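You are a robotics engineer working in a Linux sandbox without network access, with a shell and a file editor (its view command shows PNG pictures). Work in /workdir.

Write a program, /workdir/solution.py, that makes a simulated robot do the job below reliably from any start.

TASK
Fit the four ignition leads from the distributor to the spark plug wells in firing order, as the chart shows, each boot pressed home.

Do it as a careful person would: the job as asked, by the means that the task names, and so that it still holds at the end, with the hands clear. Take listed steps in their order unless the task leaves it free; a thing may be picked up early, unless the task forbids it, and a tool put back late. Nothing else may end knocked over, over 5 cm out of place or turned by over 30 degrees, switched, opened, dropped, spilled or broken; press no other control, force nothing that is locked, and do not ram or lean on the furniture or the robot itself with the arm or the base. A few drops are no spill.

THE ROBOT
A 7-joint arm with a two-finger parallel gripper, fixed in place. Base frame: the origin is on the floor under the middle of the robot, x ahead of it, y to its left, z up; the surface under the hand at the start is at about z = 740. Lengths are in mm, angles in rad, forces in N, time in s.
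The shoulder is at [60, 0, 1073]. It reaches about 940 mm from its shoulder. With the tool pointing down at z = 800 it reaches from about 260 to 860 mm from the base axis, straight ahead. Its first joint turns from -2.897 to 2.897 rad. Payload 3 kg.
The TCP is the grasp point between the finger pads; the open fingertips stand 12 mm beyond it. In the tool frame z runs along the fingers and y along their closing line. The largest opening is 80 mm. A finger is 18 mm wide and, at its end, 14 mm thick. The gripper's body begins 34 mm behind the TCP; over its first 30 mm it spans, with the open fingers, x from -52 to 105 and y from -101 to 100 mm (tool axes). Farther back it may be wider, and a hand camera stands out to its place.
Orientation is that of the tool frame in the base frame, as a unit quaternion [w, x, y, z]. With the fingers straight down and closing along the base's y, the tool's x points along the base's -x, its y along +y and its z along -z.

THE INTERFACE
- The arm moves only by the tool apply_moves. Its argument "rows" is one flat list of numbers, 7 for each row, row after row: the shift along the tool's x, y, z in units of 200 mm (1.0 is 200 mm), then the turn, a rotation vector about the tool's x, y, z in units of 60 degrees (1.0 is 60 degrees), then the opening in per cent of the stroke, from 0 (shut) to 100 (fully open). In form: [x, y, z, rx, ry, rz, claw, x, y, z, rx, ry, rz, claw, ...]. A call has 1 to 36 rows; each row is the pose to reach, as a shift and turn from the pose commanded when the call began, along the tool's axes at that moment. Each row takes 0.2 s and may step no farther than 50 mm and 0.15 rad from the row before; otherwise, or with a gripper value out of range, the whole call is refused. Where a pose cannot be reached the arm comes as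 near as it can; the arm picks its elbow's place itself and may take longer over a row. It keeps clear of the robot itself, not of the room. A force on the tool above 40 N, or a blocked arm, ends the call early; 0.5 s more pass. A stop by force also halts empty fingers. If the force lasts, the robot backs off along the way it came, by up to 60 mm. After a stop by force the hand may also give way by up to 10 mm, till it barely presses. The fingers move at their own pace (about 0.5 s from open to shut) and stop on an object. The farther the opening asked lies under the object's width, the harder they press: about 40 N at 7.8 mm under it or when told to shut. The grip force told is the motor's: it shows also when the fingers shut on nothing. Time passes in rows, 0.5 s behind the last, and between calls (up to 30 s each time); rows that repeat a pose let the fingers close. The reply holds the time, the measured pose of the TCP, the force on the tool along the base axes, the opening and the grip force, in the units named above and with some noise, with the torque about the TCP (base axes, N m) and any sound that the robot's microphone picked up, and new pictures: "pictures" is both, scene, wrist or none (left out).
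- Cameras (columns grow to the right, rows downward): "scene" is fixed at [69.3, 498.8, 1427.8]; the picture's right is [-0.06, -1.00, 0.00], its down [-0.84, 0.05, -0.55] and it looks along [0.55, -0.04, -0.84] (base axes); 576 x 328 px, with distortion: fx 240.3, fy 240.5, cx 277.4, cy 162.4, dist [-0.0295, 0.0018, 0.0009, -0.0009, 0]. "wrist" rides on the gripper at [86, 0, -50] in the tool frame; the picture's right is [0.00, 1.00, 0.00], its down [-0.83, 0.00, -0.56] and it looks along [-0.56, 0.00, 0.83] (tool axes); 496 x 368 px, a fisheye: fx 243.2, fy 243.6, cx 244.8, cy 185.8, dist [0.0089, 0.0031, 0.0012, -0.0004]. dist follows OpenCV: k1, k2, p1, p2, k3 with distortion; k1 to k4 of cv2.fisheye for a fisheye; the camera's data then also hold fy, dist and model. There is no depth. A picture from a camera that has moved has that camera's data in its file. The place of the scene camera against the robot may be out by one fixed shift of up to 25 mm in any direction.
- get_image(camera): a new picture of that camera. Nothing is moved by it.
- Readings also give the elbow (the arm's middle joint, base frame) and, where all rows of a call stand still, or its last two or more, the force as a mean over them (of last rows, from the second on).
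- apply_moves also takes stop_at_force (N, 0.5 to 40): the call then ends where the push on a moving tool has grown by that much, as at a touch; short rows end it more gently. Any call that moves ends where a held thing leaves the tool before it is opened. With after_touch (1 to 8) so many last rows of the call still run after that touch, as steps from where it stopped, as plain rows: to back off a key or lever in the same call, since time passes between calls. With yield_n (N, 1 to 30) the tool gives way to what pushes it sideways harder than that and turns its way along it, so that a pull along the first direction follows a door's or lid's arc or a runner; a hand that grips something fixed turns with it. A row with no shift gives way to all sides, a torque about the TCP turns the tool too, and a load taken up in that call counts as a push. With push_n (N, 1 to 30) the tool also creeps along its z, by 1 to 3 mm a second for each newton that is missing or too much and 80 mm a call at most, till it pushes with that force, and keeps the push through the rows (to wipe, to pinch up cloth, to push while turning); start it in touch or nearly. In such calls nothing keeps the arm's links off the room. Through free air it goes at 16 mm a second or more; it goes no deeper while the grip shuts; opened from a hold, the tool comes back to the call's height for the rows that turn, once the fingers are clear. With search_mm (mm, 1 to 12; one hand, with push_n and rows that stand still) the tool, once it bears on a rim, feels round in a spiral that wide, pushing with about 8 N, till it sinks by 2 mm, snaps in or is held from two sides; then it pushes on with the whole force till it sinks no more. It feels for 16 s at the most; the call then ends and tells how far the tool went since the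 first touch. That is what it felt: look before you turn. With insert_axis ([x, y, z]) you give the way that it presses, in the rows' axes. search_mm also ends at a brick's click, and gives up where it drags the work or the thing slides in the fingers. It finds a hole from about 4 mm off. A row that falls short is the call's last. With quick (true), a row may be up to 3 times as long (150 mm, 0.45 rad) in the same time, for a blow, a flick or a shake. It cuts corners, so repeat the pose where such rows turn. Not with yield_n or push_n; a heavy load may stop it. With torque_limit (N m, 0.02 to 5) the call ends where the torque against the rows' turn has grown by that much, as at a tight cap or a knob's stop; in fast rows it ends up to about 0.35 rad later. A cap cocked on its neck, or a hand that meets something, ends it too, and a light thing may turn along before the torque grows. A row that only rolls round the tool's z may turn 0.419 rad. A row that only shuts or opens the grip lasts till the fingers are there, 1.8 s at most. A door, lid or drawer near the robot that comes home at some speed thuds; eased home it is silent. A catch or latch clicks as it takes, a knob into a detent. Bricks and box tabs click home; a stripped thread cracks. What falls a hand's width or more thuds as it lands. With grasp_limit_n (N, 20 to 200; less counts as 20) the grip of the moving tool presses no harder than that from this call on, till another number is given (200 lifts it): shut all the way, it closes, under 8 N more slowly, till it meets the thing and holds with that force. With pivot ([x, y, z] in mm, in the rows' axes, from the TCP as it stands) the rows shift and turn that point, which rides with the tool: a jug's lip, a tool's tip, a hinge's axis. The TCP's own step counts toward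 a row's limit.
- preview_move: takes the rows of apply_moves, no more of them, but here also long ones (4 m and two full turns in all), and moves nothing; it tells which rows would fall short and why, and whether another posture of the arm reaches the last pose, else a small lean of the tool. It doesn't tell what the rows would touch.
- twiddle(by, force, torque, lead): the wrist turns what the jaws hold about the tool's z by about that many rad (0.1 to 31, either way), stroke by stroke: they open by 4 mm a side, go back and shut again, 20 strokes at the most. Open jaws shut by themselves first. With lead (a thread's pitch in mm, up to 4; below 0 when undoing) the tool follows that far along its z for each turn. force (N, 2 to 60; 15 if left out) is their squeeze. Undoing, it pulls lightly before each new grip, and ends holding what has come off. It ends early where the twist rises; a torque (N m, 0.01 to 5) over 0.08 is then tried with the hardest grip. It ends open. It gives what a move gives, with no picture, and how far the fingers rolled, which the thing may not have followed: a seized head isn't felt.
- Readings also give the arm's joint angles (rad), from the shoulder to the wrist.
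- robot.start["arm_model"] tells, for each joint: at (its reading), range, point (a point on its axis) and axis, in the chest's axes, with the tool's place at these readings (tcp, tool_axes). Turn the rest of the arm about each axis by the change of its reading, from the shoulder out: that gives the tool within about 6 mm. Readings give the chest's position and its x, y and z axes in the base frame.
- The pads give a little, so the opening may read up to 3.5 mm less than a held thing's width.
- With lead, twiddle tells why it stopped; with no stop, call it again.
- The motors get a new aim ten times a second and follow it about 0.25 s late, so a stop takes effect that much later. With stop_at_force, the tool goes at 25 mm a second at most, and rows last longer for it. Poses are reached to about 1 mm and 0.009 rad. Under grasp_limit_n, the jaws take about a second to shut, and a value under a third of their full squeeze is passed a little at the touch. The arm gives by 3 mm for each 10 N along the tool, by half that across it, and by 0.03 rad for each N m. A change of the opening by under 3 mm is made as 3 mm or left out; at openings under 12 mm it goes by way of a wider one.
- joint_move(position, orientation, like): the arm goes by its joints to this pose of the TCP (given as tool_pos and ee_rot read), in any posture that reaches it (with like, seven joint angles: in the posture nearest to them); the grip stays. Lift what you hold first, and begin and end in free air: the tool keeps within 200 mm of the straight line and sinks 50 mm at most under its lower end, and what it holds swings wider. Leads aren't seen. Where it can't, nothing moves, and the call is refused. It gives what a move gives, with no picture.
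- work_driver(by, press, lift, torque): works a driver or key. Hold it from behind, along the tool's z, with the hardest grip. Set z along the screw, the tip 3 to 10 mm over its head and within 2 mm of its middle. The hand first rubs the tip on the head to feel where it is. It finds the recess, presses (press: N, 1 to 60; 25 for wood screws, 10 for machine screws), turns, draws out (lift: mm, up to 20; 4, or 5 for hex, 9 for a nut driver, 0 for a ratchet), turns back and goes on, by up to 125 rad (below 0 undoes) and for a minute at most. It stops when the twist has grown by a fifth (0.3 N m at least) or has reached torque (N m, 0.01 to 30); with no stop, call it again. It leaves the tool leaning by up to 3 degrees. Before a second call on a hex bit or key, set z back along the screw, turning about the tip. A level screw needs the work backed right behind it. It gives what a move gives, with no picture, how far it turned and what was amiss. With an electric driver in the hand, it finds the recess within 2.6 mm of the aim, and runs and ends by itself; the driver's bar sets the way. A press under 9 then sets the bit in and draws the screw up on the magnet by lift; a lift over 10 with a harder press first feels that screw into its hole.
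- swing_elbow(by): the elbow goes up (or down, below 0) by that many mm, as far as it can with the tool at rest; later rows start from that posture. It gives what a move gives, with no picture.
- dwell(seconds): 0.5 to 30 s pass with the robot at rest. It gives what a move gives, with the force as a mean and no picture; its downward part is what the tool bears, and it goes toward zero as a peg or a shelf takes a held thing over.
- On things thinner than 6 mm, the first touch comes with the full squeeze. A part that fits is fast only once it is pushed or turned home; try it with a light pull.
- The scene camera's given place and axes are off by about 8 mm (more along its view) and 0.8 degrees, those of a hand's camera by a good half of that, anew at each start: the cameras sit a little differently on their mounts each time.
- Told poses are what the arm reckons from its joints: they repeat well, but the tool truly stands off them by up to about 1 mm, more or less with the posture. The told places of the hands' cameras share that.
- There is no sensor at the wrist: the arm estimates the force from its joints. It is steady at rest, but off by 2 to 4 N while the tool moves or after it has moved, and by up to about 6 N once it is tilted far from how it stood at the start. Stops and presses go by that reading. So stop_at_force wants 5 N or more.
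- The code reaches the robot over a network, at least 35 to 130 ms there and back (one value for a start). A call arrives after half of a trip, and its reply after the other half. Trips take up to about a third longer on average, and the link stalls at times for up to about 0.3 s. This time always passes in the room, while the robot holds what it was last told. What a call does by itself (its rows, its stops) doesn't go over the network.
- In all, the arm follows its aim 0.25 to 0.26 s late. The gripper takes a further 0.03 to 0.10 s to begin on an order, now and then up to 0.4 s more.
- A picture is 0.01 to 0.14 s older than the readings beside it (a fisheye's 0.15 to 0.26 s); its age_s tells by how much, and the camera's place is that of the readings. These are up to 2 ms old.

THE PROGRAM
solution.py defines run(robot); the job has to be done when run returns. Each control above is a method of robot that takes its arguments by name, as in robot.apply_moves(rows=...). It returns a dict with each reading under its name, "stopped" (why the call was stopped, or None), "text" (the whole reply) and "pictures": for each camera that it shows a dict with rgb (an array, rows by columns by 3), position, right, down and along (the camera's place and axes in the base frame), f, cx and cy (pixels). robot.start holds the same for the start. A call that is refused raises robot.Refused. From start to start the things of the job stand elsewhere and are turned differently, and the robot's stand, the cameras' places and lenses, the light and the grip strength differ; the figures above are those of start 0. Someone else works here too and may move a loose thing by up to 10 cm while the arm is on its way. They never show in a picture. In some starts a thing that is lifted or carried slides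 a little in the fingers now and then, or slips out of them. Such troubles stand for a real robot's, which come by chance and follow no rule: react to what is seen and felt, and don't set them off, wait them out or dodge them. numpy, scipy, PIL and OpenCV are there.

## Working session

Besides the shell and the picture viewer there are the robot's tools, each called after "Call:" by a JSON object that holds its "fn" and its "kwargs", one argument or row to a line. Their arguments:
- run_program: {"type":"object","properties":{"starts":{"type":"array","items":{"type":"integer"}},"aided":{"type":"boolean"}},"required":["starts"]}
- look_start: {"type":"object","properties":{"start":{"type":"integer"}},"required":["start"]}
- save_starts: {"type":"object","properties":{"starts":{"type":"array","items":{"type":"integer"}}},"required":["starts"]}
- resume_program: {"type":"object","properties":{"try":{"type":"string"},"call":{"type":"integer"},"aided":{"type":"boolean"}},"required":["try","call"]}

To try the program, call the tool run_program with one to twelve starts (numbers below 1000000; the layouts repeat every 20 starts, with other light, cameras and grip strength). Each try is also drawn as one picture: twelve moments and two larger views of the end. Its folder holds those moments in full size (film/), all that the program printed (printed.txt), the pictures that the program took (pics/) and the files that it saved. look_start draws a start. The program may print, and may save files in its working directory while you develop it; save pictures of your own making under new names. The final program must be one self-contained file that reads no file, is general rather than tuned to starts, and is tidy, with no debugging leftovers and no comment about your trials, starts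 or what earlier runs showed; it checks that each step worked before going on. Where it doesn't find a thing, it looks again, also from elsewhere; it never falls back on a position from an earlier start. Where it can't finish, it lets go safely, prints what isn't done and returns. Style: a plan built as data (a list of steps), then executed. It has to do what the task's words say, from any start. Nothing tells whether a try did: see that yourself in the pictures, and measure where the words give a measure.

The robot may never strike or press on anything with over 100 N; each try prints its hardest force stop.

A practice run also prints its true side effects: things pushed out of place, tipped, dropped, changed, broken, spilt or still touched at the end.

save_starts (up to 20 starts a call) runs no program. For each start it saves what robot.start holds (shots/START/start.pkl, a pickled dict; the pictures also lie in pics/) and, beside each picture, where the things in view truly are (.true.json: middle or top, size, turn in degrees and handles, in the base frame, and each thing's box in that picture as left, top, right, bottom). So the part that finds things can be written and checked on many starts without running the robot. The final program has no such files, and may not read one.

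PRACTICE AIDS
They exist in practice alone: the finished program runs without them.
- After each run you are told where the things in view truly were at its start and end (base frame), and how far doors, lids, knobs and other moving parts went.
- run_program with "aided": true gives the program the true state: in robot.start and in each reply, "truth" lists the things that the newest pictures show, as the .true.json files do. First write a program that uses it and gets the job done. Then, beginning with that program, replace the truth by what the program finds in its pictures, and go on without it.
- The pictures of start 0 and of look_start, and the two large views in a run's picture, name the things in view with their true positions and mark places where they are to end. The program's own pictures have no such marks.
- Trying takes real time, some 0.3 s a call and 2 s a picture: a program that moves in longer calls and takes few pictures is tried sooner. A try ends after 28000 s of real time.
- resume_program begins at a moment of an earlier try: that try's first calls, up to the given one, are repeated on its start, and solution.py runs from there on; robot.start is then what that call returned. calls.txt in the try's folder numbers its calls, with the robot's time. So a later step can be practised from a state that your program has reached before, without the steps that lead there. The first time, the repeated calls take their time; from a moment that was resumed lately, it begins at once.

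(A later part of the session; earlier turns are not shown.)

```bash
cd /workdir && cat > dev/n.sh <<'E'
#!/bin/bash
# compact notes: n.sh run starts...
r=$1; shift
for s in "$@"; do echo "=== $s"; grep -v -E '^   (mv|pic|options)|^    (found|standout)|^calib|^chart|^read |^collar|^engine' /workdir/runs/${r}_start$s/notes.txt | sed -E 's/ +/ /g; s/\[ /[/g; s/ \]/]/g; s/seat the //; s/lead.s //; s/ boot / /' | awk '/^ try/{sub(/^ try/,""); t=t $0; n++; next} {if(t!=""){print " try" n t; t="";n=0}; print} END{if(t!="")print " try" t}' | cut -c1-${W:-200}; done
E
dev/n.sh 013 0
```

```text
=== 0
STEP find the engine 0 0.00
STEP measure the wells and towers 0 3.10
STEP read the chart 0 28.40
STEP first plug 0 32.20
 loose ['pd-1', 'pd-1', 'pd-1', 'pd-1', 'p1']
 choices [(4, 0), (4, 0), (41, -90), (20, 60), (26, -27)]
 truth study est-true [-0.95 -1.06 -0.6] tilt 90.00 89 yaw -38.00
 move cost 40.02 alpha 90 [19. 0. 7.3] [156, -107, -53] h6 t[0, 0] -> [156, -107, 305] h6 t[0, 0] q [-1.09 0.77 1.33 2.68 -1.33 0.77 0.49]
 ready [0.77]
 hang ahead/left/up [80. -28.2 -162.1] tilt 43
 move cost 8.89 alpha 90 [19.2 0. 7.4] [310, -8, 273] h-30 t[0, 0] -> [310, -8, -52] h-30 t[0, 0] q [-1.43 0.47 1.87 2.06 -0.47 1.27 0.35]
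 loose ['pd1', 'pd-1', 'pd-1', 'pd-1']
 choices [(4, -2), (4, 0), (4, 0), (4, 0)]
 truth study est-true [-0.69 0.17 -2.6] tilt 90.00 95 yaw -44.00
 move cost 3.65 alpha 45 [8.3 0. 18.6] [310, -3, -53] h-10 t[0, 45] -> [310, -3, 305] h-10 t[0, 0] q [0.37 0.84 -0.01 1.49 -0.17 1.58 -0.19]
 ready [0.8]
 move cost 0.00 alpha 45 [8.2 0. 18.8] [297, -7, 306] h-177 t[0, -7] -> [-129, 5, 19] h-128 t[0, -45] q [-1.26 0.73 1.83 2.01 -0.71 1.41 -3.16]
 refused [-1.43 0.42 1.86 2.04 -0.42 1.25 -2.53]
 refused [-1.26 0.73 1.83 2.01 -0.71 1.41 -3.16]
 refused [-1.26 0.73 1.83 2.01 -0.71 1.41 -3.16]
 hang ahead/left/up [-29. 67.4 -127.7] tilt 24
 landing [-78. 12. 0.]
 truth held est-true [0.6 -2.26 -0.11] tilt 0.11 5 yaw 118.00
 try3 [-0.47 0.01 -0.78] [1.55 0.3 -1.1] [4.13 0.5 -8.83]
 press [0.4 0.4 11.2] 0 [0.4 -2.2 -0.1]
 press [0.22 1.24 0.23] 1 [1.9 0.7 0.]
STEP first distributor 0 183.30
 free [-154.2 56.4 -61.4] [0.05 -0.13 -0.99] gap 2.03 1
 truth free est-true [-2.33 -0.53 -0.26] tilt 7.82 8 yaw 85.00
 move cost 6.79 alpha -30 [-3.2 0. 20.1] [-159, 67, -29] h30 t[-1, 38] -> [26, 94, 45] h-128 t[0, 30] q [1.2 1.04 -0.01 1.11 -0.04 1.65 -0.11]
 ready [0.]
 TROUBLE the distributor is no longer where it was
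STEP first distributor 1 228.90
 free [-132. 36.1 -59.8] [0.46 -0.44 -0.77] gap 10.33 1
 truth free est-true [-2.6 -18.1 -4.] tilt 39.44 8 yaw 85.00
 move cost 7.84 alpha -40 [-9.1 0. 17.1] [-163, 68, 10] h77 t[-8, 45] -> [-75, -14, 72] h-53 t[0, 40] q [1.41 0.92 -0.04 1.28 -0.38 1.64 -0.65]
 ready [0.01]
 TROUBLE the is not home yet
STEP first distributor 2 290.80
 free [-12.6 125.3 14.4] [0.89 0.43 -0.13] gap 2.41 2
 truth free est-true [-0.7 -0.54 0.57] tilt 82.35 80 yaw 74.00
 move cost 6.03 alpha 50 [12. 0. 15.3] [-95, 84, 45] h160 t[-35, -16] -> [-74, -18, 96] h67 t[0, -50] q [1.16 0.79 -0.02 1.32 -0.25 1.65 -2.37]
 ready [-0.37]
 TROUBLE the fingers did not close on the cable alone
STEP first distributor 3 339.70
 free [-191.1 46.8 -69.] [-0.21 -0.52 -0.83] gap 3.01 1
 truth free est-true [-1.01 0.09 -0.81] tilt 34.09 33 yaw 64.00
 move cost 8.16 alpha -50 [-9.9 0. 17.8] [-190, 62, -38] h124 t[-24, 23] -> [27, 101, 45] h-68 t[0, 50] q [1.44 0.74 -0.04 1.65 -0.37 1.23 -1.33]
 ready [0.2]
 TROUBLE the distributor is no longer where it was
STEP first distributor 4 373.20
 free [-190.5 47.8 -68.5] [-0.2 -0.52 -0.83] gap 4.80 1
 truth free est-true [-0.15 0.47 -0.23] tilt 33.57 33 yaw 64.00
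 move cost 6.26 alpha -50 [-9.9 0. 17.8] [-190, 63, -37] h124 t[-24, 23] -> [27, 101, 45] h-68 t[0, 50] q [1.44 0.74 -0.04 1.66 -0.38 1.22 -1.33]
 ready [0.18]
 TROUBLE the distributor is no longer where it was
STEP first distributor 5 407.10
 free [-190.9 47.6 -68.9] [-0.22 -0.51 -0.83] gap 3.16 1
 truth free est-true [-0.31 0.4 -0.69] tilt 33.91 33 yaw 64.00
 move cost 8.37 alpha -60 [-12.8 0. 15.8] [-190, 63, -38] h125 t[-25, 33] -> [27, 101, 45] h-68 t[0, 60] q [1.51 0.78 -0.07 1.63 -0.5 1.27 -1.24]
 ready [0.33]
 truth held est-true [0.89 -0.53 -0.79] tilt 0.62 4 yaw -121.00
 try1 [0.39 0.37 -7.38]
 press [1.2 -0.24 -0.81] 1 [1.6 2.5 1.3]
STEP second plug 0 465.80
 loose ['pd-1', 'pd-1', 'pd-1']
 choices [(5, 0), (5, 0), (5, 0)]
 truth study est-true [-0.22 -0.24 0.4] tilt 90.00 90 yaw -81.00
 move cost 4.64 alpha 40 [6.6 0. 19.2] [322, -123, -53] h-36 t[0, 50] -> [322, -123, 305] h-36 t[0, 0] q [0.13 0.68 -0. 1.81 -0.03 1.52 -0.02]
 ready [0.8]
 move cost 4.99 alpha 40 [7. 0. 19.9] [311, -107, 305] h-7 t[0, -6] -> [45, -6, 20] h30 t[0, -40] q [-0.08 -0.38 0.18 2.35 0.07 1.17 -0.57]
 hang ahead/left/up [8.5 -64.1 -74.4] tilt 10
 landing [82. 20. 0.]
 truth held est-true [0.18 0.45 -0.3] tilt 0.12 1 yaw -15.00
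 try1 [0.81 0.08 -7.98]
 press [0.28 0.51 -0.52] 1 [-0.5 1. 1.6]
STEP second distributor 0 562.20
 free [78.2 8.9 0.5] [0.06 -0.19 -0.98] gap 3.09 1
 truth free est-true [-0.22 -0.67 0.43] tilt 11.46 11 yaw -13.00
 move cost 3.22 alpha 50 [13.3 0. 13.7] [78, 15, 34] h70 t[-10, -43] -> [-22, 99, 45] h-128 t[0, -50] q [-0.94 1. 1.27 2.37 -0.32 0.76 -1.43]
 ready [0.76]
 truth held est-true [-0.09 0.89 -0.5] tilt 0.10 1 yaw 145.00
 try1 [-0.62 0.58 -7.48]
 press [0.49 0.57 0.03] 1 [0.2 -1.9 1.7]
STEP third plug 0 631.60
 loose ['pd-1', 'pd-1']
 choices [(4, 0), (4, 0)]
 truth study est-true [0.03 -0.52 0.4] tilt 90.00 90 yaw -60.00
 move cost 3.65 alpha 45 [8.3 0. 18.6] [-309, -88, -53] h-15 t[0, 45] -> [-309, -88, 305] h-15 t[0, 0] q [1.29 0.66 0.06 1.84 0.53 1.28 0.49]
 ready [0.8]
 move cost 0.60 alpha 45 [8.7 0. 19.5] [-299, -80, 305] h-173 t[0, -6] -> [128, 5, 20] h135 t[0, -45] q [1.56 -0.12 0. 2.09 0. 1.17 -2.52]
 hang ahead/left/up [27.9 -62.7 -76.2] tilt 11
 landing [78. 20. 0.]
 truth held est-true [-0.4 -0.36 -0.33] tilt 0.35 1 yaw 88.00
 try3 [0.44 -0.33 -2.82] [-0.98 0.18 -1.2] [0.53 -0.31 -9.55]
 press [0.69 -0.38 0.15] 1 [-0.5 -0.5 2.1]
STEP third distributor 0 725.00
 free [84.6 22.2 -5.6] [-0.05 -0.05 -1.] gap 6.88 1
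 truth free est-true [-0.76 -0.06 -6.3] tilt 3.95 3 yaw 90.00
 move cost 19.47 alpha 40 [6.6 0. 19.2] [91, 29, 28] h135 t[0, -44] -> [-25, 143, 45] h-135 t[0, -40] q [-0.36 1.1 1.1 1.68 -0.43 1.53 -2.23]
 ready [0.33]
 truth held est-true [0.56 -0.14 -6.38] tilt 0.47 2 yaw 180.00
 try1 [0.23 0.22 -8.05]
 press [0.54 -0.46 -4.41] 0 [0.1 -7.8 20.6]
 press [-0.22 0.77 -4.47] 1 [2.4 -7.1 19.9]
STEP fourth plug 0 796.90
 loose ['pd-1']
 choices [(7, 0)]
 truth study est-true [0.34 -0.28 0.4] tilt 90.00 90 yaw -66.00
 move cost 6.88 alpha 40 [6.6 0. 19.2] [-366, 6, -53] h-21 t[0, 50] -> [-366, 6, 305] h-21 t[0, 0] q [1.22 0.99 0.1 1.27 0.56 1.52 0.67]
 ready [0.8]
 move cost 17.09 alpha 40 [6.6 0. 19.9] [-347, 3, 305] h44 t[0, -6] -> [-39, -7, 19] h15 t[0, -40] q [0.43 0.75 1.48 1.62 -0.75 1.47 0.39]
 hang ahead/left/up [10.2 -71.6 -76.9] tilt 9
 landing [2. 16. 0.]
 truth held est-true [0.37 -0.32 -0.09] tilt 0.23 1 yaw -29.00
 try5 [0.37 0.61 -2.46] [-0.6 0.08 -1.9] [0.93 -0.13 -2.89] [1.59 -0.18 -2.] [0.86 -0.1 -9.33]
 press [-0.82 0.58 6.33] 0 [-2. 2.8 0.8]
 press [-0.79 0.54 6.1] 0 [-3.3 -0.9 1.1]
 press [-0.46 0.16 5.49] 0 [-0.3 1.5 0.7]
 press [-0.16 0.37 5.33] 0 [-0.6 1.1 0.5]
 TROUBLE the is not home yet
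STEP fourth plug 1 910.00
 free [1.8 -17. 0.7] [0.06 -0.3 -0.95] gap 3.63 1
 truth free est-true [0.28 -0.42 -0.07] tilt 17.60 16 yaw -21.00
 move cost 26.65 alpha -60 [-12.8 0. 15.8] [-43, -7, 23] h165 t[0, 60] -> [-43, -7, 19] h165 t[0, 60] q [1.18 0.11 0.05 2.78 -2.31 0.87 -0.22]
 ready [0.32]
 press [-0.18 0.34 2.51] 0 [-1.4 -0.6 1.2]
 press [0.19 0.69 -1.03] 1 [-2.7 -7.4 27.7]
STEP fourth distributor 0 974.00
 free [3.5 -20.8 0.9] [0.07 -0.3 -0.95] gap 3.71 3
 truth free est-true [-0.22 -0.06 0.06] tilt 18.08 17 yaw -29.00
 move cost 12.77 alpha 40 [6.6 0. 19.2] [1, -17, 35] h0 t[4, -22] -> [24, 144, 45] h142 t[0, -40] q [-0.91 0.58 1.63 2.76 -1.65 0.59 1.35]
 ready [0.76]
 truth held est-true [-0.71 -0.63 0.18] tilt 0.41 1 yaw 115.00
 try1 [0.16 -0.04 -6.54]
 press [-0.3 0.29 0.01] 1 [-0.9 -1.2 5.]
STEP check all boots 0 1048.60
 free [-46.3 120. 30.9] [-0.9 0.09 -0.44] gap 30.08 1
 truth free est-true [10.8 16.6 5.5] tilt 64.12 0 yaw 143.00
 TROUBLE the free end is not in sight
STEP check all boots 1 1095.30
 TROUBLE the free end is not in sight
STEP check all boots 2 1128.20
 TROUBLE the free end is not in sight
STEP check all boots 3 1159.00
 TROUBLE the free end is not in sight
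STEP check all boots 4 1187.00
 TROUBLE the free end is not in sight
STEP check all boots 5 1219.70
 TROUBLE the free end is not in sight
STEP check all boots 6 1247.00
 TROUBLE the free end is not in sight
```

```bash
cd /workdir && W=170 dev/n.sh 013 8 2 | grep -v -E 'truth study|loose|landing'
```

```text
=== 8
STEP find the engine 0 0.00
STEP measure the wells and towers 0 3.40
STEP read the chart 0 26.80
STEP first plug 0 30.40
 choices [(17, 0), (4, 0), (4, 0), (4, 0)]
 move cost 3.65 alpha 40 [6.6 0. 19.2] [386, -93, -53] h-20 t[0, 50] -> [386, -93, 305] h-20 t[0, 0] q [0.17 0.83 -0.01 1.54 -0.21 1.63 -0.21]
 ready [0.8]
 move cost 11.90 alpha 40 [7.3 0. 19.1] [367, -79, 305] h171 t[0, -5] -> [-128, 4, 20] h-128 t[0, -40] q [-1.57 0.75 1.92 2.09 -0.71 1.4 -3.15]
 refused [-1.76 0.49 1.98 2.12 -0.48 1.26 -2.5]
 refused [-1.57 0.75 1.92 2.09 -0.71 1.4 -3.15]
 refused [-1.57 0.75 1.92 2.09 -0.71 1.4 -3.15]
 refused [-1.57 0.75 1.92 2.09 -0.71 1.4 -3.15]
 TROUBLE the arm found no way
 move cost 1.84 alpha 40 [7.3 0. 19.1] [387, -60, 280] h-40 t[0, 4] -> [387, -60, -53] h-40 t[0, 50] q [0.09 -0.09 0. 2.06 -0. 1.17 0.]
STEP first plug 1 99.60
 choices [(17, 0), (4, 0), (4, 0), (4, 0)]
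 move cost 3.65 alpha 40 [6.6 0. 19.2] [247, 64, -53] h-33 t[0, 50] -> [247, 64, 305] h-33 t[0, 0] q [0.37 1.09 0.02 1.05 0.11 1.87 0.14]
 ready [0.8]
 move cost 10.22 alpha 40 [6. 0. 19.4] [244, 50, 304] h-19 t[0, -7] -> [-120, -8, 19] h22 t[0, -40] q [-0.94 0.72 1.7 1.88 -0.73 1.42 0.47]
 hang ahead/left/up [16. -62.5 -74.9] tilt 11
 truth held est-true [1.69 0.35 0.4] tilt 0.13 2 yaw -23.00
 try3 [0.74 -0.17 -0.18] [-2.02 0.11 -0.2] [3.7 -0.83 -8.73]
 press [0.72 -0.34 -0.04] 1 [-0.9 2.9 -0.4]
STEP first distributor 0 187.50
 free [-86.8 2.3 1.5] [0.02 -0.19 -0.98] gap 2.14 1
 truth free est-true [-1.29 -1.24 1.35] tilt 11.06 11 yaw -20.00
 move cost 4.53 alpha 50 [9.9 0. 17.8] [-82, 4, 36] h41 t[-8, -41] -> [27, 99, 45] h97 t[0, -50] q [0.91 0.05 0.06 2.65 1.85 0.47 -2.29]
 ready [0.69]
 truth held est-true [1.12 -0.79 0.55] tilt 0.39 2 yaw 33.00
 try3 [-0.88 -0.38 -0.44] [1.59 0.01 0.64] [-1.57 0.26 -6.96]
 press [0.02 0.12 0.05] 1 [-2.8 0.1 2.8]
STEP second plug 0 250.50
 choices [(22, 0), (5, 0), (5, -1)]
 move cost 4.61 alpha 40 [6.6 0. 19.2] [388, -60, -53] h-40 t[0, 50] -> [388, -60, 305] h-40 t[0, 0] q [0.1 0.95 -0. 1.31 -0. 1.76 -0.]
 ready [0.8]
 move cost 4.25 alpha 40 [6.9 0. 19.7] [367, -53, 305] h-16 t[0, -5] -> [44, -7, 20] h22 t[0, -40] q [-0.3 -0.1 0.39 2.07 0.04 1.17 -0.41]
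 hang ahead/left/up [10.1 -66.9 -75.1] tilt 9
 truth held est-true [0.69 0.3 -0.88] tilt 0.07 1 yaw -22.00
 try1 [1.22 0.06 -8.19]
 press [0.38 1.09 -0.32] 1 [-0.9 1.3 1.1]
STEP second distributor 0 319.30
 free [83. 7.1 1.6] [0.06 -0.17 -0.98] gap 2.19 1
 truth free est-true [0.99 -1.36 0.5] tilt 10.27 10 yaw -20.00
 move cost 8.37 alpha 50 [13.3 0. 13.7] [83, 12, 35] h63 t[-8, -43] -> [-21, 99, 45] h-136 t[0, -50] q [-0.78 0.53 1.16 2.47 0.46 0.64 -1.94]
 ready [0.75]
 truth held est-true [-0.33 -0.08 1.26] tilt 0.19 1 yaw 137.00
 try1 [-0.37 0.08 -6.78]
 press [0.73 0.17 1.71] 1 [-0.5 1. 2.7]
STEP third plug 0 385.60
 choices [(17, 0), (4, 0)]
 move cost 3.65 alpha 45 [8.3 0. 18.6] [-371, -79, -53] h0 t[0, 45] -> [-371, -79, 305] h0 t[0, 0] q [1.41 0.85 0.05 1.49 0.42 1.48 0.47]
 ready [0.78]
 move cost 0.60 alpha 45 [8.4 0. 18.6] [-354, -69, 305] h-170 t[0, -6] -> [128, 5, 19] h134 t[0, -45] q [1.62 0.04 0. 1.91 -0. 1.2 -2.52]
 hang ahead/left/up [31.9 -62.8 -76.9] tilt 10
 truth held est-true [-0.86 0.23 0.28] tilt 0.21 1 yaw 92.00
 try6 [0.91 0.47 -0.87] [-0.79 -0.61 -0.01] [2.23 0.46 -2.65] [2.03 0.37 -2.3] [2.42 -1.02 -0.6] [2.62 0.17 -8.85]
 press [0.3 0. 11.3] 0 [-2.4 -0.6 3.6]
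 press [0.2 -0.1 10.8] 0 [-2.7 -0.1 3.6]
 press [-0.3 0.1 10.3] 0 [-2.9 0.4 1.1]
 press [0.46 -0.52 9.85] 0 [-2.8 -0.2 2.4]
 TROUBLE the is not home yet
STEP third plug 1 497.60
 free [89.8 19.8 0.2] [0.02 -0.09 -1.] gap 2.46 1
 truth free est-true [0.15 -0.06 -0.61] tilt 5.48 6 yaw 94.00
 move cost 6.27 alpha 60 [12.8 0. 15.8] [129, 3, 29] h112 t[0, -60] -> [129, 3, 19] h112 t[0, -60] q [0.26 0.69 0.04 1.75 0.56 1.62 -2.7]
 ready [0.37]
 press [-0.05 -0.26 9.35] 0 [-3.4 -0.9 2.7]
 press [0.05 -0.52 9.28] 0 [-3.1 -0.4 1.9]
 press [-0.13 -0.71 8.82] 0 [-4.5 -0.1 3.7]
 press [-0.32 -0.37 7.66] 0 [-3.4 0.5 2.1]
 TROUBLE the is not home yet
STEP third plug 2 577.80
 free [89.3 20.4 0.3] [0.02 -0.05 -1.] gap 2.45 1
 truth free est-true [-0.49 -0.13 -0.41] tilt 2.91 4 yaw 93.00
 move cost 4.62 alpha 50 [13.3 0. 13.7] [124, -1, 27] h44 t[0, -50] -> [124, -1, 19] h44 t[0, -50] q [0.27 0.15 0.05 2.6 1.54 0.81 -2.62]
 ready [0.26]
 press [-0.02 -0.28 -0.45] 1 [-1.9 0.6 1.7]
STEP third distributor 0 633.10
 free [89.6 18.8 1.2] [0.03 -0.07 -1.] gap 3.53 1
 truth free est-true [-0.07 0. 0.43] tilt 4.34 3 yaw 93.00
 move cost 33.14 alpha 40 [10.7 0. 15.8] [90, 23, 35] h133 t[-4, -42] -> [-21, 140, 45] h-136 t[0, -40] q [-0.35 1.05 1.11 1.71 -0.45 1.54 -2.17]
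 ready [0.63]
 truth held est-true [-0.43 1.25 0.73] tilt 0.16 4 yaw -177.00
 try1 [0.94 1.22 -7.45]
 press [0.89 -0.74 5.47] 0 [1.6 0. 0.8]
 press [1.14 -0.37 4.98] 0 [0.1 0.1 2.5]
 press [0.74 -0.1 0.93] 1 [-4.6 -6.4 32.2]
STEP fourth plug 0 700.80
 choices [(12, 0)]
 move cost 12.29 alpha -70 [-15.4 0. 13.4] [-258, -88, -53] h175 t[0, -20] -> [-258, -88, 305] h175 t[0, 0] q [1.37 0.41 0.04 2.22 0.29 0.81 -2.67]
 ready [0.66]
 move cost 4.47 alpha -70 [-14.8 0. 13.9] [-255, -78, 305] h-169 t[0, 10] -> [-43, -8, 19] h164 t[0, 70] q [2.34 -0.32 -0.79 2.19 -0.24 1.19 -2.48]
 hang ahead/left/up [-14. 39.5 -61.6] tilt 17
 truth held est-true [1.72 0.22 0.06] tilt 0.41 2 yaw -63.00
 try4 [-0.45 -0.06 -0.36] [2.06 0.34 -0.12] [-4.11 -0.16 -2.45] [-3.52 0.13 -8.58]
 press [0.22 0.21 -0.14] 1 [-0.3 4. 0.7]
STEP fourth distributor 0 784.00
 free [3.1 -9.16 1.38] [-0. -0.02 -1.] gap 1.63 3
 truth free est-true [-0.77 -1.6 1.7] tilt 1.34 0 yaw -60.00
 move cost 28.35 alpha 30 [3.2 0. 20.1] [2, -16, 36] h-8 t[0, -29] -> [26, 142, 45] h119 t[0, -30] q [-0.88 0.58 1.58 2.77 -1.92 0.57 1.71]
 ready [0.69]
 truth held est-true [4.85 -1.96 1.19] tilt 0.24 7 yaw 67.00
 try6 [-0.05 0.3 1.69] [1.96 0.42 1.95] [-2.47 -0.21 0.89] [-3.77 0.09 0.63] [-3.09 0.2 -0.02] [-3.36 0.91 -3.72]
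 press [1.69 0.09 7.89] 0 [2. 0.2 2.5]
 press [2.39 -0.09 6.58] 0 [1.6 0.2 3.7]
 press [0.33 -0.46 0.7] 0 [-5.9 -6.2 30.3]
 press [-1. -0.79 -7.98] 1 [-4.4 -5.8 12.3]
STEP check all boots 0 878.40
STEP stand clear 0 895.60
=== 2
STEP find the engine 0 0.00
STEP measure the wells and towers 0 3.00
STEP read the chart 0 29.00
STEP first plug 0 32.80
 choices [(4, 0), (39, -10), (25, 6), (30, 59), (54, -5)]
 move cost 3.65 alpha 45 [8.3 0. 18.6] [330, -78, -53] h13 t[0, 45] -> [330, -78, 305] h13 t[0, 0] q [-0.42 0.72 -0.04 1.73 -0.45 1.37 -0.44]
 ready [0.8]
 move cost 0.00 alpha 45 [8. 0. 18.6] [315, -69, 305] h-104 t[0, -6] -> [-129, -5, 19] h-52 t[0, -45] q [1.04 0.47 -1.86 2.05 0.47 1.27 0.84]
 refused [1.18 0.32 -1.94 2.06 0.32 1.22 0.43]
 refused [1.04 0.47 -1.86 2.05 0.47 1.27 0.84]
 refused [1.04 0.47 -1.86 2.05 0.47 1.27 0.84]
 refused [1.04 0.47 -1.86 2.05 0.47 1.27 0.84]
 TROUBLE the arm found no way
 move cost 1.61 alpha 45 [8. 0. 18.6] [337, -85, 280] h-38 t[0, 3] -> [337, -85, -52] h-38 t[0, 45] q [-0.67 -0.1 -0. 2.08 0. 1.17 -0.]
STEP first plug 1 106.10
 choices [(4, 0), (20, -59), (32, 60), (36, -12), (54, 120)]
 move cost 19.60 alpha -70 [-15.4 0. 13.4] [-315, 35, -53] h-147 t[0, -20] -> [-315, 35, 305] h-147 t[0, 0] q [0.55 0.79 -0. 1.52 -0.01 1.18 -3.15]
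 ready [0.6]
 move cost 13.48 alpha -70 [-15.3 0. 13.3] [-303, 28, 306] h98 t[0, 9] -> [-130, 1, 19] h83 t[0, 70] q [0.55 0.21 0. 1.69 0. 1.25 -1.16]
 hang ahead/left/up [-1.1 51.2 -66.6] tilt 14
 truth held est-true [0.29 -0.13 -0.09] tilt 0.22 1 yaw -179.00
 try7 [-0.38 -0.34 -0.41] [1.99 -0.34 0.12] [-3.31 0.05 -0.48] [-1.42 0.55 -2.16] [-1.92 0.53 -2.18] [-2.47 -0.68 -0.58] [-1.69 0.72 -8.83]
 press [0.73 0.26 -0.06] 1 [-3.3 -4.3 2.8]
STEP first distributor 0 193.00
 free [-127.8 -39.8 -29.5] [-0.41 0.42 -0.81] gap 4.31 2
 truth free est-true [9.8 11.3 7.] tilt 35.96 5 yaw -176.00
 move cost 3.78 alpha -40 [-9.1 0. 17.1] [-108, -76, 86] h117 t[10, 46] -> [-76, -20, 120] h-157 t[0, 40] q [-0.91 0.41 1.59 2.58 -1.38 1.28 -0.39]
 ready [0.1]
 TROUBLE the is not home yet
STEP first distributor 1 260.10
 free [7.5 66.1 -57.3] [-0.6 0.29 -0.75] gap 48.51 2
 truth free est-true [-4.8 -3.2 13.7] tilt 41.74 95 yaw -6.00
 move cost 5.30 alpha -50 [-12. 0. 15.3] [66, 75, -6] h-106 t[39, 20] -> [-75, -18, 120] h-120 t[0, 50] q [-0.29 0.9 0.02 1.31 0.3 1.64 1.49]
 ready [-0.04]
 TROUBLE the is not home yet
STEP first distributor 2 326.00
 free [-49.1 -57.2 -53.1] [0.08 1. -0.02] gap 4.92 2
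 truth free est-true [-3.99 0.73 0.93] tilt 89.10 88 yaw -103.00
 move cost 50.49 alpha 50 [9.9 0. 17.8] [-54, -91, -46] h-179 t[-16, 38] -> [27, 100, 45] h105 t[0, -50] q [0.34 0.15 -0.08 2.7 -2.2 0.51 -0.75]
 ready [0.79]
 truth held est-true [-0.15 -1.32 4.9] tilt 0.07 2 yaw 104.00
 try1 [-1.16 0.14 -4.96]
 press [0.5 -0.47 4.4] 1 [-2.2 1.2 4.9]
STEP second plug 0 394.00
 choices [(39, -9), (4, 0), (4, 0)]
 move cost 3.65 alpha 45 [8.3 0. 18.6] [338, -85, -53] h-41 t[0, 45] -> [338, -85, 305] h-41 t[0, 0] q [-0.69 0.85 0. 1.46 0.02 1.61 0.03]
 ready [0.8]
 move cost 0.00 alpha 45 [8.7 0. 19.1] [324, -76, 305] h-18 t[0, -6] -> [43, -7, 20] h15 t[0, -45] q [1.02 0.47 -1.87 2.05 0.47 1.27 -0.68]
 refused [1.15 0.32 -1.94 2.06 0.32 1.22 -0.48]
 refused [1.02 0.47 -1.87 2.05 0.47 1.27 -0.68]
 refused [1.02 0.47 -1.87 2.05 0.47 1.27 -0.68]
 refused [1.02 0.47 -1.87 2.05 0.47 1.27 -0.68]
 TROUBLE the arm found no way
 move cost 1.47 alpha 45 [8.7 0. 19.1] [337, -85, 280] h-38 t[0, 3] -> [337, -85, -52] h-38 t[0, 45] q [-0.67 -0.1 -0. 2.07 0. 1.17 -0.]
STEP second plug 1 469.40
 choices [(4, 0), (39, -8), (4, 0)]
 move cost 3.65 alpha 45 [8.3 0. 18.6] [338, -85, -53] h-42 t[0, 45] -> [338, -85, 305] h-42 t[0, 0] q [-0.69 0.85 0. 1.46 0.04 1.61 0.04]
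 ready [0.8]
 move cost 1.24 alpha 45 [9. 0. 18.7] [323, -75, 305] h-48 t[0, -6] -> [39, -7, 20] h-15 t[0, -45] q [0.87 0.74 -1.84 2.02 0.71 1.41 -0.32]
 refused [1.04 0.43 -1.87 2.05 0.43 1.25 -0.16]
 refused [0.87 0.74 -1.84 2.02 0.71 1.41 -0.32]
 refused [0.87 0.74 -1.84 2.02 0.71 1.41 -0.32]
 refused [0.87 0.74 -1.84 2.02 0.71 1.41 -0.32]
 TROUBLE the arm found no way
 move cost 1.49 alpha 45 [9. 0. 18.7] [337, -85, 280] h-38 t[0, 3] -> [337, -85, -53] h-38 t[0, 45] q [-0.67 -0.1 -0. 2.07 0. 1.17 -0.]
STEP second plug 2 549.40
 choices [(4, 0), (4, -1), (39, -13)]
 move cost 3.65 alpha 45 [8.3 0. 18.6] [-436, -53, -53] h-4 t[0, 45] -> [-436, -53, 305] h-4 t[0, 0] q [0.57 1.06 0.07 1.1 0.42 1.62 0.58]
 ready [0.75]
 move cost 0.00 alpha 45 [8.3 0. 19.1] [-415, -47, 305] h55 t[0, -4] -> [42, -8, 19] h8 t[0, -45] q [-0.29 0.75 1.47 1.61 -0.75 1.48 0.25]
 hang ahead/left/up [26.1 -42.5 -65.9] tilt 16
 truth held est-true [0.83 0.46 -0.08] tilt 0.25 1 yaw -82.00
 try1 [0.84 0.14 -8.06]
 press [0.62 0.02 0.4] 1 [1.1 -0.3 1.1]
STEP second distributor 0 620.00
 free [111.4 3.4 0.9] [0.25 -0.11 -0.96] gap 0.36 2
 truth free est-true [-0.08 -0.16 0.15] tilt 15.66 15 yaw -76.00
 move cost 4.25 alpha 50 [13.3 0. 13.7] [105, 6, 34] h60 t[2, -34] -> [-21, 99, 45] h-135 t[0, -50] q [-1.85 0.96 1.29 2.45 -0.67 0.51 -1.13]
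 ready [0.8]
 truth held est-true [0.65 -0.21 -0.44] tilt 0.27 0 yaw 87.00
 try1 [0.08 -0.33 -7.03]
 press [-0.24 0.33 0.28] 1 [-2.9 -4. 6.6]
STEP third plug 0 699.80
 choices [(39, -12), (4, 0)]
 move cost 3.65 alpha 45 [8.3 0. 18.6] [336, -85, -53] h-40 t[0, 45] -> [336, -85, 305] h-40 t[0, 0] q [-0.68 0.85 0. 1.47 0.02 1.61 0.02]
 ready [0.8]
 move cost 0.60 alpha 45 [9.3 0. 18.5] [323, -77, 305] h112 t[0, -6] -> [127, 5, 20] h135 t[0, -45] q [-0.68 -0.11 0. 2.08 0. 1.17 -2.59]
 hang ahead/left/up [5. -44.6 -66.6] tilt 16
 truth held est-true [-0.6 0.16 -0.24] tilt 0.13 1 yaw 44.00
 try1 [0.2 -0.63 -8.59]
 press [0.34 0.34 0.27] 1 [2.1 -2.2 3.6]
STEP third distributor 0 774.50
 free [83.9 27.8 0.9] [-0.05 0.02 -1.] gap 3.37 1
 truth free est-true [0.29 0.05 -0.] tilt 2.73 2 yaw 45.00
 move cost 14.15 alpha 40 [6.6 0. 19.2] [90, 33, 35] h144 t[3, -41] -> [-16, 144, 45] h143 t[0, -40] q [-0.31 0.76 0.02 1.45 0.26 1.59 -2.88]
 ready [0.66]
 truth held est-true [0.35 0.49 0.66] tilt 0.20 1 yaw 46.00
 try4 [0.98 -0.3 -2.54] [0.16 0.67 -0.87] [0.69 -0.29 -2.14] [1.25 -0.18 -8.08]
 press [0.7 -0.16 0.82] 1 [-1. -2.7 4.5]
preview would fall short: row 1 (row 1: the arm is stretched; short by 4.0 mm and 0.0 rad; no clear posture reaches the last pose from here; it does with the tool turned 
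STEP fourth plug 0 845.20
 choices [(39, -12)]
 move cost 38.65 alpha 90 [19. 0. 7.3] [137, -137, -53] h19 t[0, 0] -> [137, -137, 305] h19 t[0, 0] q [1.23 0.78 -1.32 2.66 1.33 0.78 -1.54]
 ready [0.79]
 hang ahead/left/up [32.1 -71.4 -228.] tilt 26
 move cost 9.79 alpha 90 [19.2 0. 7.4] [311, -84, 273] h-36 t[0, 0] -> [311, -84, -52] h-36 t[0, 0] q [1.15 0.49 -1.95 2.1 0.47 1.27 -0.36]
 choices [(4, -4)]
 move cost 3.65 alpha 40 [6.6 0. 19.2] [314, -86, -53] h-26 t[0, 50] -> [314, -86, 305] h-26 t[0, 0] q [-0.59 0.88 -0.01 1.44 -0.09 1.69 -0.1]
 ready [0.8]
 move cost 3.27 alpha 40 [7.5 0. 19.5] [300, -75, 305] h-40 t[0, -7] -> [-41, -7, 20] h0 t[0, -40] q [0.97 0.75 -1.9 2.08 0.71 1.41 -0.43]
 refused [1.15 0.48 -1.95 2.1 0.47 1.26 -0.33]
 refused [0.97 0.75 -1.9 2.08 0.71 1.41 -0.43]
 refused [0.97 0.75 -1.9 2.08 0.71 1.41 -0.43]
 refused [0.97 0.75 -1.9 2.08 0.71 1.41 -0.43]
 TROUBLE the arm found no way
 move cost 1.39 alpha 40 [7.5 0. 19.5] [337, -85, 280] h-38 t[0, 4] -> [337, -85, -53] h-38 t[0, 50] q [-0.67 -0.1 -0. 2.07 0. 1.17 -0.]
STEP fourth plug 1 986.40
 choices [(4, -2)]
 move cost 7.30 alpha 45 [8.3 0. 18.6] [336, -85, -53] h-35 t[0, 45] -> [336, -85, 305] h-35 t[0, 0] q [-0.66 0.85 -0. 1.47 -0.03 1.61 -0.04]
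 ready [0.8]
 move cost 5.84 alpha 45 [7.8 0. 18.7] [321, -76, 304] h-42 t[0, -6] -> [-41, -8, 19] h0 t[0, -45] q [0.88 0.74 -1.85 2.03 0.71 1.41 -0.42]
 refused [1.06 0.44 -1.89 2.06 0.44 1.25 -0.27]
 refused [0.88 0.74 -1.85 2.03 0.71 1.41 -0.42]
 refused [0.88 0.74 -1.85 2.03 0.71 1.41 -0.42]
 refused [0.88 0.74 -1.85 2.03 0.71 1.41 -0.42]
 TROUBLE the arm found no way
 move cost 4.83 alpha 45 [7.8 0. 18.7] [342, -92, 280] h-63 t[0, 3] -> [342, -92, -52] h-63 t[0, 45] q [-0.69 -0.11 0. 2.08 0. 1.17 0.42]
STEP fourth plug 2 1058.20
 choices [(4, 0)]
 move cost 3.65 alpha 40 [6.6 0. 19.2] [341, -91, -53] h-60 t[0, 50] -> [341, -91, 305] h-60 t[0, 0] q [-0.8 0.89 0.02 1.41 0.2 1.69 0.21]
 ready [0.8]
 move cost 3.27 alpha 40 [6.8 0. 18.8] [327, -81, 305] h-43 t[0, -6] -> [-41, -7, 19] h0 t[0, -40] q [0.87 0.74 -1.86 2.03 0.71 1.41 -0.42]
 refused [1.04 0.44 -1.89 2.06 0.44 1.26 -0.17]
 refused [0.87 0.74 -1.86 2.03 0.71 1.41 -0.42]
 refused [0.87 0.74 -1.86 2.03 0.71 1.41 -0.42]
 refused [0.87 0.74 -1.86 2.03 0.71 1.41 -0.42]
 TROUBLE the arm found no way
 move cost 1.41 alpha 40 [6.8 0. 18.8] [337, -85, 280] h-38 t[0, 4] -> [337, -85, -53] h-38 t[0, 50] q [-0.67 -0.11 -0. 2.08 0. 1.17 -0.]
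STEP fourth plug 3 1140.90
 choices [(4, -2)]
 move cost 3.65 alpha 40 [6.6 0. 19.2] [336, -85, -53] h-35 t[0, 50] -> [336, -85, 305] h-35 t[0, 0] q [-0.66 0.93 -0. 1.34 -0.03 1.74 -0.03]
 ready [0.8]
 move cost 6.05 alpha 40 [7.6 0. 18.9] [321, -76, 305] h-58 t[0, -6] -> [-43, -6, 19] h-15 t[0, -40] q [0.88 0.74 -1.85 2.03 0.71 1.41 -0.16]
 refused [1.05 0.44 -1.88 2.06 0.44 1.26 -0.07]
 refused [0.88 0.74 -1.85 2.03 0.71 1.41 -0.16]
 refused [0.88 0.74 -1.85 2.03 0.71 1.41 -0.16]
 refused [0.88 0.74 -1.85 2.03 0.71 1.41 -0.16]
 TROUBLE the arm found no way
 move cost 8.30 alpha 40 [7.6 0. 18.9] [344, -99, 280] h-88 t[0, 4] -> [344, -99, -53] h-88 t[0, 50] q [-0.7 -0.12 0. 2.1 0. 1.17 0.84]
STEP fourth plug 4 1216.50
 choices [(4, 0)]
 move cost 3.65 alpha 40 [6.6 0. 19.2] [345, -99, -53] h-86 t[0, 50] -> [345, -99, 305] h-86 t[0, 0] q [-0.93 0.78 0.04 1.64 0.43 1.49 0.4]
 ready [0.8]
 move cost 3.27 alpha 40 [6.4 0. 19.5] [329, -87, 305] h-51 t[0, -6] -> [-42, -8, 19] h-7 t[0, -40] q [0.88 0.74 -1.87 2.05 0.71 1.41 -0.29]
 refused [1.06 0.45 -1.91 2.08 0.45 1.26 0.04]
 refused [0.88 0.74 -1.87 2.05 0.71 1.41 -0.29]
 refused [0.88 0.74 -1.87 2.05 0.71 1.41 -0.29]
 refused [0.88 0.74 -1.87 2.05 0.71 1.41 -0.29]
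 TROUBLE the arm found no way
 move cost 6.29 alpha 40 [6.4 0. 19.5] [355, -82, 280] h-15 t[0, 4] -> [355, -82, -52] h-15 t[0, 50] q [-0.7 -0.06 -0. 2.03 0. 1.18 -0.42]
STEP fourth plug 5 1291.20
 choices [(4, -3)]
 move cost 3.65 alpha 40 [6.6 0. 19.2] [355, -82, -53] h-14 t[0, 50] -> [355, -82, 305] h-14 t[0, 0] q [-0.56 0.93 -0.02 1.35 -0.24 1.7 -0.26]
 ready [0.8]
 move cost 3.33 alpha 40 [5.9 0. 19.4] [337, -72, 305] h-36 t[0, -6] -> [-40, -8, 18] h8 t[0, -40] q [0.8 0.73 -1.8 1.98 0.72 1.41 -0.55]
 refused [0.95 0.4 -1.79 2.01 0.41 1.25 -0.44]
 refused [0.8 0.73 -1.8 1.98 0.72 1.41 -0.55]
 refused [0.8 0.73 -1.8 1.98 0.72 1.41 -0.55]
 refused [0.8 0.73 -1.8 1.98 0.72 1.41 -0.55]
 TROUBLE the arm found no way
 move cost 4.24 alpha 40 [5.9 0. 19.4] [311, -85, 280] h-36 t[0, 4] -> [311, -85, -52] h-36 t[0, 50] q [-0.63 -0.15 -0. 2.13 0. 1.16 -0.]
STEP fourth plug 6 1367.70
 choices [(4, -1)]
 move cost 3.65 alpha 40 [6.6 0. 19.2] [311, -84, -53] h-33 t[0, 50] -> [311, -84, 305] h-33 t[0, 0] q [-0.61 0.88 -0. 1.43 -0.03 1.7 -0.03]
 ready [0.8]
 move cost 3.27 alpha 40 [6.3 0. 20.] [296, -74, 305] h-48 t[0, -7] -> [-42, -8, 19] h-7 t[0, -40] q [0.99 0.75 -1.9 2.08 0.71 1.4 -0.3]
 refused [1.17 0.49 -1.96 2.11 0.47 1.27 -0.2]
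 refused [0.99 0.75 -1.9 2.08 0.71 1.4 -0.3]
 refused [0.99 0.75 -1.9 2.08 0.71 1.41 -0.3]
 refused [0.99 0.75 -1.9 2.08 0.71 1.4 -0.3]
 TROUBLE the arm found no way
 move cost 5.09 alpha 40 [6.3 0. 20.] [342, -91, 280] h-63 t[0, 4] -> [342, -91, -51] h-63 t[0, 50] q [-0.69 -0.11 0. 2.08 0. 1.17 0.42]
```

```bash
cd /workdir && W=170 dev/n.sh 013 5 | grep -v -E 'truth study|loose' | head -130; grep -B6 -m1 refused runs/013_start2/notes.txt | cut -c1-200; grep -A8 -m1 refused runs/013_start2/notes.txt | cut -c1-200; grep -i -m3 refus runs/013_start2/calls.txt
```

```text
=== 5
STEP find the engine 0 0.00
STEP measure the wells and towers 0 2.80
STEP read the chart 0 26.60
STEP first plug 0 30.40
 choices [(4, 0), (39, 0), (5, 0), (13, 0)]
 move cost 3.65 alpha 40 [6.6 0. 19.2] [-296, -82, -53] h-10 t[0, 50] -> [-296, -82, 305] h-10 t[0, 0] q [1.33 1.04 0.09 1.18 0.5 1.61 0.62]
 ready [0.8]
 move cost 0.60 alpha 40 [6.5 0. 19.2] [-286, -73, 305] h39 t[0, -7] -> [-120, -7, 19] h22 t[0, -40] q [0.47 0.74 1.51 1.65 -0.75 1.47 0.56]
 hang ahead/left/up [39.3 -38.4 -66.6] tilt 17
 landing [-78. 20. 0.]
 truth held est-true [0.4 0.03 0.44] tilt 0.27 3 yaw -21.00
 try1 [1.44 0.21 -8.02]
 press [0.13 0.54 6.98] 0 [-0.7 -0.6 -6.3]
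 press [0.1 -0.03 -0.38] 1 [0.3 -3.9 24.1]
STEP first distributor 0 103.00
 free [-85.9 13.3 0.1] [0.04 -0.13 -0.99] gap 3.36 1
 truth free est-true [-0.37 0.11 -0.3] tilt 7.74 7 yaw -17.00
 move cost 5.16 alpha 40 [6.6 0. 19.2] [-82, 13, 35] h43 t[-4, -33] -> [27, 97, 45] h82 t[0, -40] q [2.08 0.35 -0.87 2.39 1.74 0.46 -1.84]
 ready [0.78]
 truth held est-true [-0.45 -0.73 -0.12] tilt 0.05 3 yaw 22.00
 try1 [0.54 0.21 -5.48]
 press [0.25 -0.08 -0.5] 1 [-3.1 1.2 2.8]
STEP second plug 0 158.30
 choices [(39, 0), (4, 0), (15, 0)]
 move cost 4.23 alpha 45 [8.3 0. 18.6] [309, 52, -53] h-3 t[0, 45] -> [309, 52, 305] h-3 t[0, 0] q [0.58 1.08 -0.01 1.03 -0.12 1.8 -0.16]
 ready [0.8]
 move cost 4.51 alpha 45 [8.9 0. 18.9] [297, 41, 305] h11 t[0, -6] -> [45, -6, 20] h37 t[0, -45] q [0.03 0.1 0.5 1.84 -0.05 1.21 -0.41]
 hang ahead/left/up [18.4 -66. -77.3] tilt 11
 landing [82. 20. 0.]
 truth held est-true [-0.15 0.93 -0.46] tilt 0.10 8 yaw -17.00
 try5 [-0.3 -0.06 -0.67] [0.48 0.13 -0.69] [-2.08 -0.24 -0.58] [2.43 0.25 -0.87] [5.95 -0.23 -9.26]
 press [0.2 0.2 18.1] 0 [-1.7 0.4 -2.1]
 press [0.2 0.2 17.1] 0 [-1.7 0.7 -4.]
 press [-0.3 -1.1 15.2] 0 [-1.3 -2.2 0.2]
 press [0.07 0.1 -0.26] 1 [-5. -4.8 28.5]
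STEP second distributor 0 250.90
 free [79. 14.5 0.4] [0.06 -0.15 -0.99] gap 4.60 1
 truth free est-true [-0.81 0.37 -0.08] tilt 9.25 8 yaw -10.00
 move cost 22.15 alpha 40 [6.6 0. 19.2] [82, 14, 35] h43 t[-4, -31] -> [-25, 103, 45] h-135 t[0, -40] q [0.64 0.15 0.22 2.49 1.31 0.37 -1.91]
 ready [0.69]
 truth held est-true [0.02 0.16 0.03] tilt 0.21 4 yaw 167.00
 try3 [0.68 0.54 -2.65] [-0.82 -0.26 -0.85] [1.15 0.47 -7.]
 press [0.26 1.39 -0.07] 1 [2.8 -0.6 3.4]
preview would fall short: row 1 (row 1: the arm is stretched; short by 42.0 mm and 0.0 rad; no clear posture reaches the last pose from here; it does with the tool turned
preview would fall short: row 1 (row 1: the arm is stretched; short by 30.0 mm and 0.0 rad; no clear posture reaches the last pose from here; it does with the tool turned
STEP third plug 0 318.50
 choices [(39, 0), (18, -4)]
 move cost 18.51 alpha -70 [-15.4 0. 13.4] [-388, -6, -53] h169 t[0, -20] -> [-294, -26, 305] h169 t[0, 0] q [1.49 1.14 0.06 0.9 0.23 1.32 -2.3]
 ready [0.66]
 move cost 7.65 alpha -70 [-15.9 0. 13.2] [-286, -26, 305] h-21 t[0, 10] -> [129, 3, 19] h-60 t[0, 70] q [1.53 0.33 0. 1.51 -0. 1.3 1.09]
 hang ahead/left/up [-39.8 59.1 -76.8] tilt 11
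 landing [82. 20. 0.]
 truth held est-true [-3.28 0.57 -0.91] tilt 0.24 8 yaw 78.00
 try5 [0.39 0.14 -1.37] [-0.92 0.15 -1.47] [-3.48 -0.47 -1.39] [3.62 0.28 -1.21] [-7.23 -0.2 -9.92]
 press [0.28 -0.06 -0.81] 1 [0.9 2.1 -0.1]
STEP third distributor 0 407.20
 free [77.8 -1.4 1.1] [-0.21 -0.41 -0.89] gap 3.57 2
 truth free est-true [0.4 -0.14 0.09] tilt 27.67 27 yaw 82.00
 move cost 48.22 alpha -75 [-16.5 0. 12.] [84, 6, 34] h163 t[8, 48] -> [-27, 138, 45] h90 t[0, 75] q [-0.54 0.61 1.38 2.64 -2.41 0.76 -0.81]
 ready [0.52]
 truth held est-true [0.06 -0.03 0.4] tilt 0.15 1 yaw 1.00
 try9 [-0.09 -0.23 -1.08] [0.79 -0.38 -1.5] [2.76 -0.29 0.42] [0.5 0.92 -1.71] [0.57 0.23 -2.03] [1.58 0.32 -1.34] [0.53 0.35 -1.43] [-1.03 1.53 0.01] [-0.4 -0.05 -4.74]
 press [0.44 0.86 6.27] 0 [-0.6 -5.6 11.4]
 press [0.49 1.11 6.19] 0 [-0.4 -4.8 10.2]
 press [0.06 0.36 2.28] 0 [0.3 -5. 8.7]
 press [0.16 -0.06 2.43] 0 [2.6 -5.4 8.6]
preview would fall short: row 1 (row 1: the arm is stretched; short by 25.0 mm and 0.0 rad; no clear posture reaches the last pose from here; it does with the tool turned
preview would fall short: row 1 (row 1: the arm is stretched; short by 23.0 mm and 0.0 rad; no clear posture reaches the last pose from here; it does with the tool turned
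 TROUBLE the is not home yet
preview would fall short: row 1 (row 1: the arm is stretched; short by 60.0 mm and 0.0 rad; no clear posture reaches the last pose from here; it does with the tool turned
preview would fall short: row 1 (row 1: the arm is stretched; short by 59.0 mm and 0.0 rad; no clear posture reaches the last pose from here; it does with the tool turned
preview would fall short: row 1 (row 1: the arm is stretched; short by 46.0 mm and 0.0 rad; no clear posture reaches the last pose from here; it does with the tool turned
STEP third distributor 1 524.00
 refused [-0.55 -0.59 1.47 0.81 -0.2 1.92 -0.82]
 refused [-0.55 -0.55 1.47 0.71 -0.2 1.98 -0.82]
STEP fourth plug 0 551.50
 choices [(39, 0)]
 move cost 38.65 alpha 90 [19. 0. 7.3] [239, -93, -53] h32 t[0, 0] -> [239, -93, 305] h32 t[0, 0] q [-0.84 0.83 1.26 2.51 -1.27 0.82 0.08]
 ready [0.78]
 hang ahead/left/up [61.8 -68.3 -242.5] tilt 18
 move cost 5.50 alpha 90 [19.1 0. 7.9] [306, -32, 273] h-18 t[0, 0] -> [306, -32, -52] h-18 t[0, 0] q [-1.32 0.5 1.97 2.11 -0.48 1.27 0.37]
 choices [(4, -2)]
 move cost 3.65 alpha 40 [6.6 0. 19.2] [305, -32, -53] h-17 t[0, 50] -> [305, -32, 305] h-17 t[0, 0] q [0.48 0.87 -0. 1.45 -0.01 1.69 -0.01]
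 ready [0.8]
 move cost 25.11 alpha 40 [7. 0. 19.8] [293, -32, 306] h8 t[0, -7] -> [-36, -5, 20] h45 t[0, -40] q [0.48 -0.16 -0. 2.14 -0. 1.17 -0.43]
 hang ahead/left/up [9.8 -76.9 -104.1] tilt 5
 landing [2. 20. 0.]
 truth held est-true [0.07 -0.18 0.19] tilt 0.22 2 yaw 3.00
 try1 [1.3 -0.24 -7.1]
 press [-0.1 1.5 16.7] 0 [-2.1 3.6 -0.1]
 press [-0.3 1. 15.] 0 [-2.9 4.3 0.4]
 press [0.56 0.44 9.82] 0 [-3.9 -0.8 3.2]
 press [0.19 0.99 5.36] 0 [-3.7 -1.9 2.2]
 TROUBLE the is not home yet
STEP fourth plug 1 712.00
 free [6.1 17.3 1.5] [0.32 -0.26 -0.91] gap 107.81 1
 truth free est-true [0. -0.62 0.17] tilt 24.56 20 yaw 7.00
 free [3.8 17.7 0.5] [0.27 -0.27 -0.93] gap 1.28 3
 truth free est-true [-0.38 0.36 -0.48] tilt 22.13 20 yaw 7.00
 move cost 4.38 alpha -60 [-15.5 0. 11.2] [-41, -2, 25] h180 t[0, 60] -> [-41, -2, 19] h180 t[0, 60] q [1.45 0.24 -0.15 2.56 -2.49 0.74 -0.21]
 ready [0.49]
 press [0.18 0.29 0.12] 1 [-0.3 -1.1 -1.3]
STEP fourth distributor 0 773.60
 free [4.1 18.9 0.5] [0.29 -0.23 -0.93] gap 111.23 1
 truth free est-true [-0.25 -0.26 -0.36] tilt 21.68 21 yaw 7.00
 free [4.1 18.9 0.5] [0.29 -0.23 -0.93] gap 3.83 4
 truth free est-true [-0.25 -0.26 -0.36] tilt 21.68 21 yaw 7.00
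 move cost 52.61 alpha -75 [-16.5 0. 12.] [1, 26, 34] h-105 t[13, 56] -> [27, 141, 45] h-68 t[0, 75] q [0.55 0.44 0.17 2.15 1.15 1.06 0.88]
 ready [0.36]
 TROUBLE something is in the fingers' way
STEP fourth distributor 1 836.80
 free [-0.18 6.97 4.84] [0.22 -0.45 -0.86] gap 110.39 1
 truth free est-true [-6.76 -3.01 2.35] tilt 30.21 21 yaw 7.00
 free [-0.18 6.97 4.84] [0.22 -0.45 -0.86] gap 1.36 2
 truth free est-true [-6.76 -3.01 2.35] tilt 30.21 21 yaw 7.00
 move cost 49.37 alpha 50 [9.9 0. 17.8] [-3, 18, 38] h38 t[-8, -21] -> [25, 143, 45] h135 t[0, -50] q [1.5 0.18 -0.46 2.43 0.95 0.42 -1.23]
 ready [0.53]
 truth held est-true [3.33 -0.06 0.4] tilt 0.17 8 yaw 101.00
 try5 [-0.36 -0.42 0.62] [1.62 0.62 0.41] [-3.96 -0.16 0.42] [2.89 0.16 0.31] [6. -0.88 -7.2]
 press [0.18 -0.79 -5.94] 0 [0.4 -1.7 17.4]
 press [-0.97 0.65 -5.11] 0 [-2.6 -3.6 16.6]
preview would fall short: row 1 (row 1: the arm is stretched; short by 34.0 mm and 0.0 rad; no clear posture reaches the last pose from here; it does with the tool turned
 TROUBLE the is not home yet
preview would fall short: row 1 (row 1: the arm is stretched; short by 75.0 mm and 0.0 rad; no clear posture reaches the last pose from here; it does with the tool turned
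preview would fall short: row 1 (row 1: the arm is stretched; short by 75.0 mm and 0.0 rad; no clear posture reaches the last pose from here; it does with the tool turned
preview would fall short: row 1 (row 1: the arm is stretched; short by 74.0 mm and 0.0 rad; no clear posture reaches the last pose from here; it does with the tool turned
preview would fall short: row 1 (row 1: the arm is stretched; short by 13.0 mm and 0.0 rad; no clear posture reaches the last pose from here; it does with the tool turned
preview would fall short: row 1 (row 1: the arm is stretched; short by 40.0 mm and 0.0 rad; no clear posture reaches the last pose from here; it does with the tool turned
preview would fall short: row 1 (row 1: the arm is stretched; short by 40.0 mm and 0.0 rad; no clear posture reaches the last pose from here; it does with the tool turned
   mv 71.50 [ 475.5 -318.9  756.4] err [0.2 0.  0.3] F [-1.5 -3.   2.5] w 11.50 q [-0.43  0.79 -0.07  1.77 -0.46  1.25 -0.42]  
   mv 78.30 [ 475.9 -318.9 1114.7] err [ 0.22  1.3  -0.16] F [-0.   0.2  2.2] w 11.50 q [-0.56 -0.1  -0.08  2.08 -0.01  1.16 -0.86]  
  move cost 0.00 alpha 45 [ 8.   0.  18.6] [315, -69, 305] h-104 t[0, -6] -> [-129, -5, 19] h-52 t[0, -45] q [ 1.04  0.47 -1.86  2.05  0.47  1.27  0.84]
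   mv 79.40 [ 476.  -317.2 1114.7] err [-0.11  0.8   0.84] F [-0.1  0.2  1.3] w 11.50 q [-0.56 -0.11 -0.08  2.08 -0.02  1.17 -0.86]  
   mv 81.00 [ 476.  -317.3 1114.7] err [-0.43  0.5   0.14] F [-0.5 -1.4 -0.2] w 11.50 q [-0.14 -0.12 -0.49  2.08 -0.07  1.17 -0.31]  
   mv 82.80 [ 476.1 -317.4 1114.7] err [0.04 0.5  0.34] F [-0.8  0.6  0.1] w 11.50 q [ 0.43 -0.2  -1.02  2.07 -0.18  1.19  0.3 ]  
   refused [ 1.18  0.32 -1.94  2.06  0.32  1.22  0.43]
   refused [ 1.18  0.32 -1.94  2.06  0.32  1.22  0.43]
   refused [ 1.04  0.47 -1.86  2.05  0.47  1.27  0.84]
   mv 84.10 [ 475.7 -317.  1114.7] err [0.42 0.14 0.34] F [-0.9  0.4  0.2] w 11.50 q [ 0.43 -0.2  -1.02  2.07 -0.18  1.19  0.3 ]  
   refused [ 1.04  0.47 -1.86  2.05  0.47  1.27  0.84]
   mv 85.10 [ 475.7 -317.  1114.7] err [0.44 0.14 0.34] F [-1.   0.6  0.2] w 11.50 q [ 0.43 -0.2  -1.02  2.07 -0.18  1.19  0.3 ]  
   refused [ 1.04  0.47 -1.86  2.05  0.47  1.27  0.84]
  TROUBLE the arm found no way
   pic 20 wrist seat the first lead's plug boot
   pic 21 scene seat the first lead's plug boot
```

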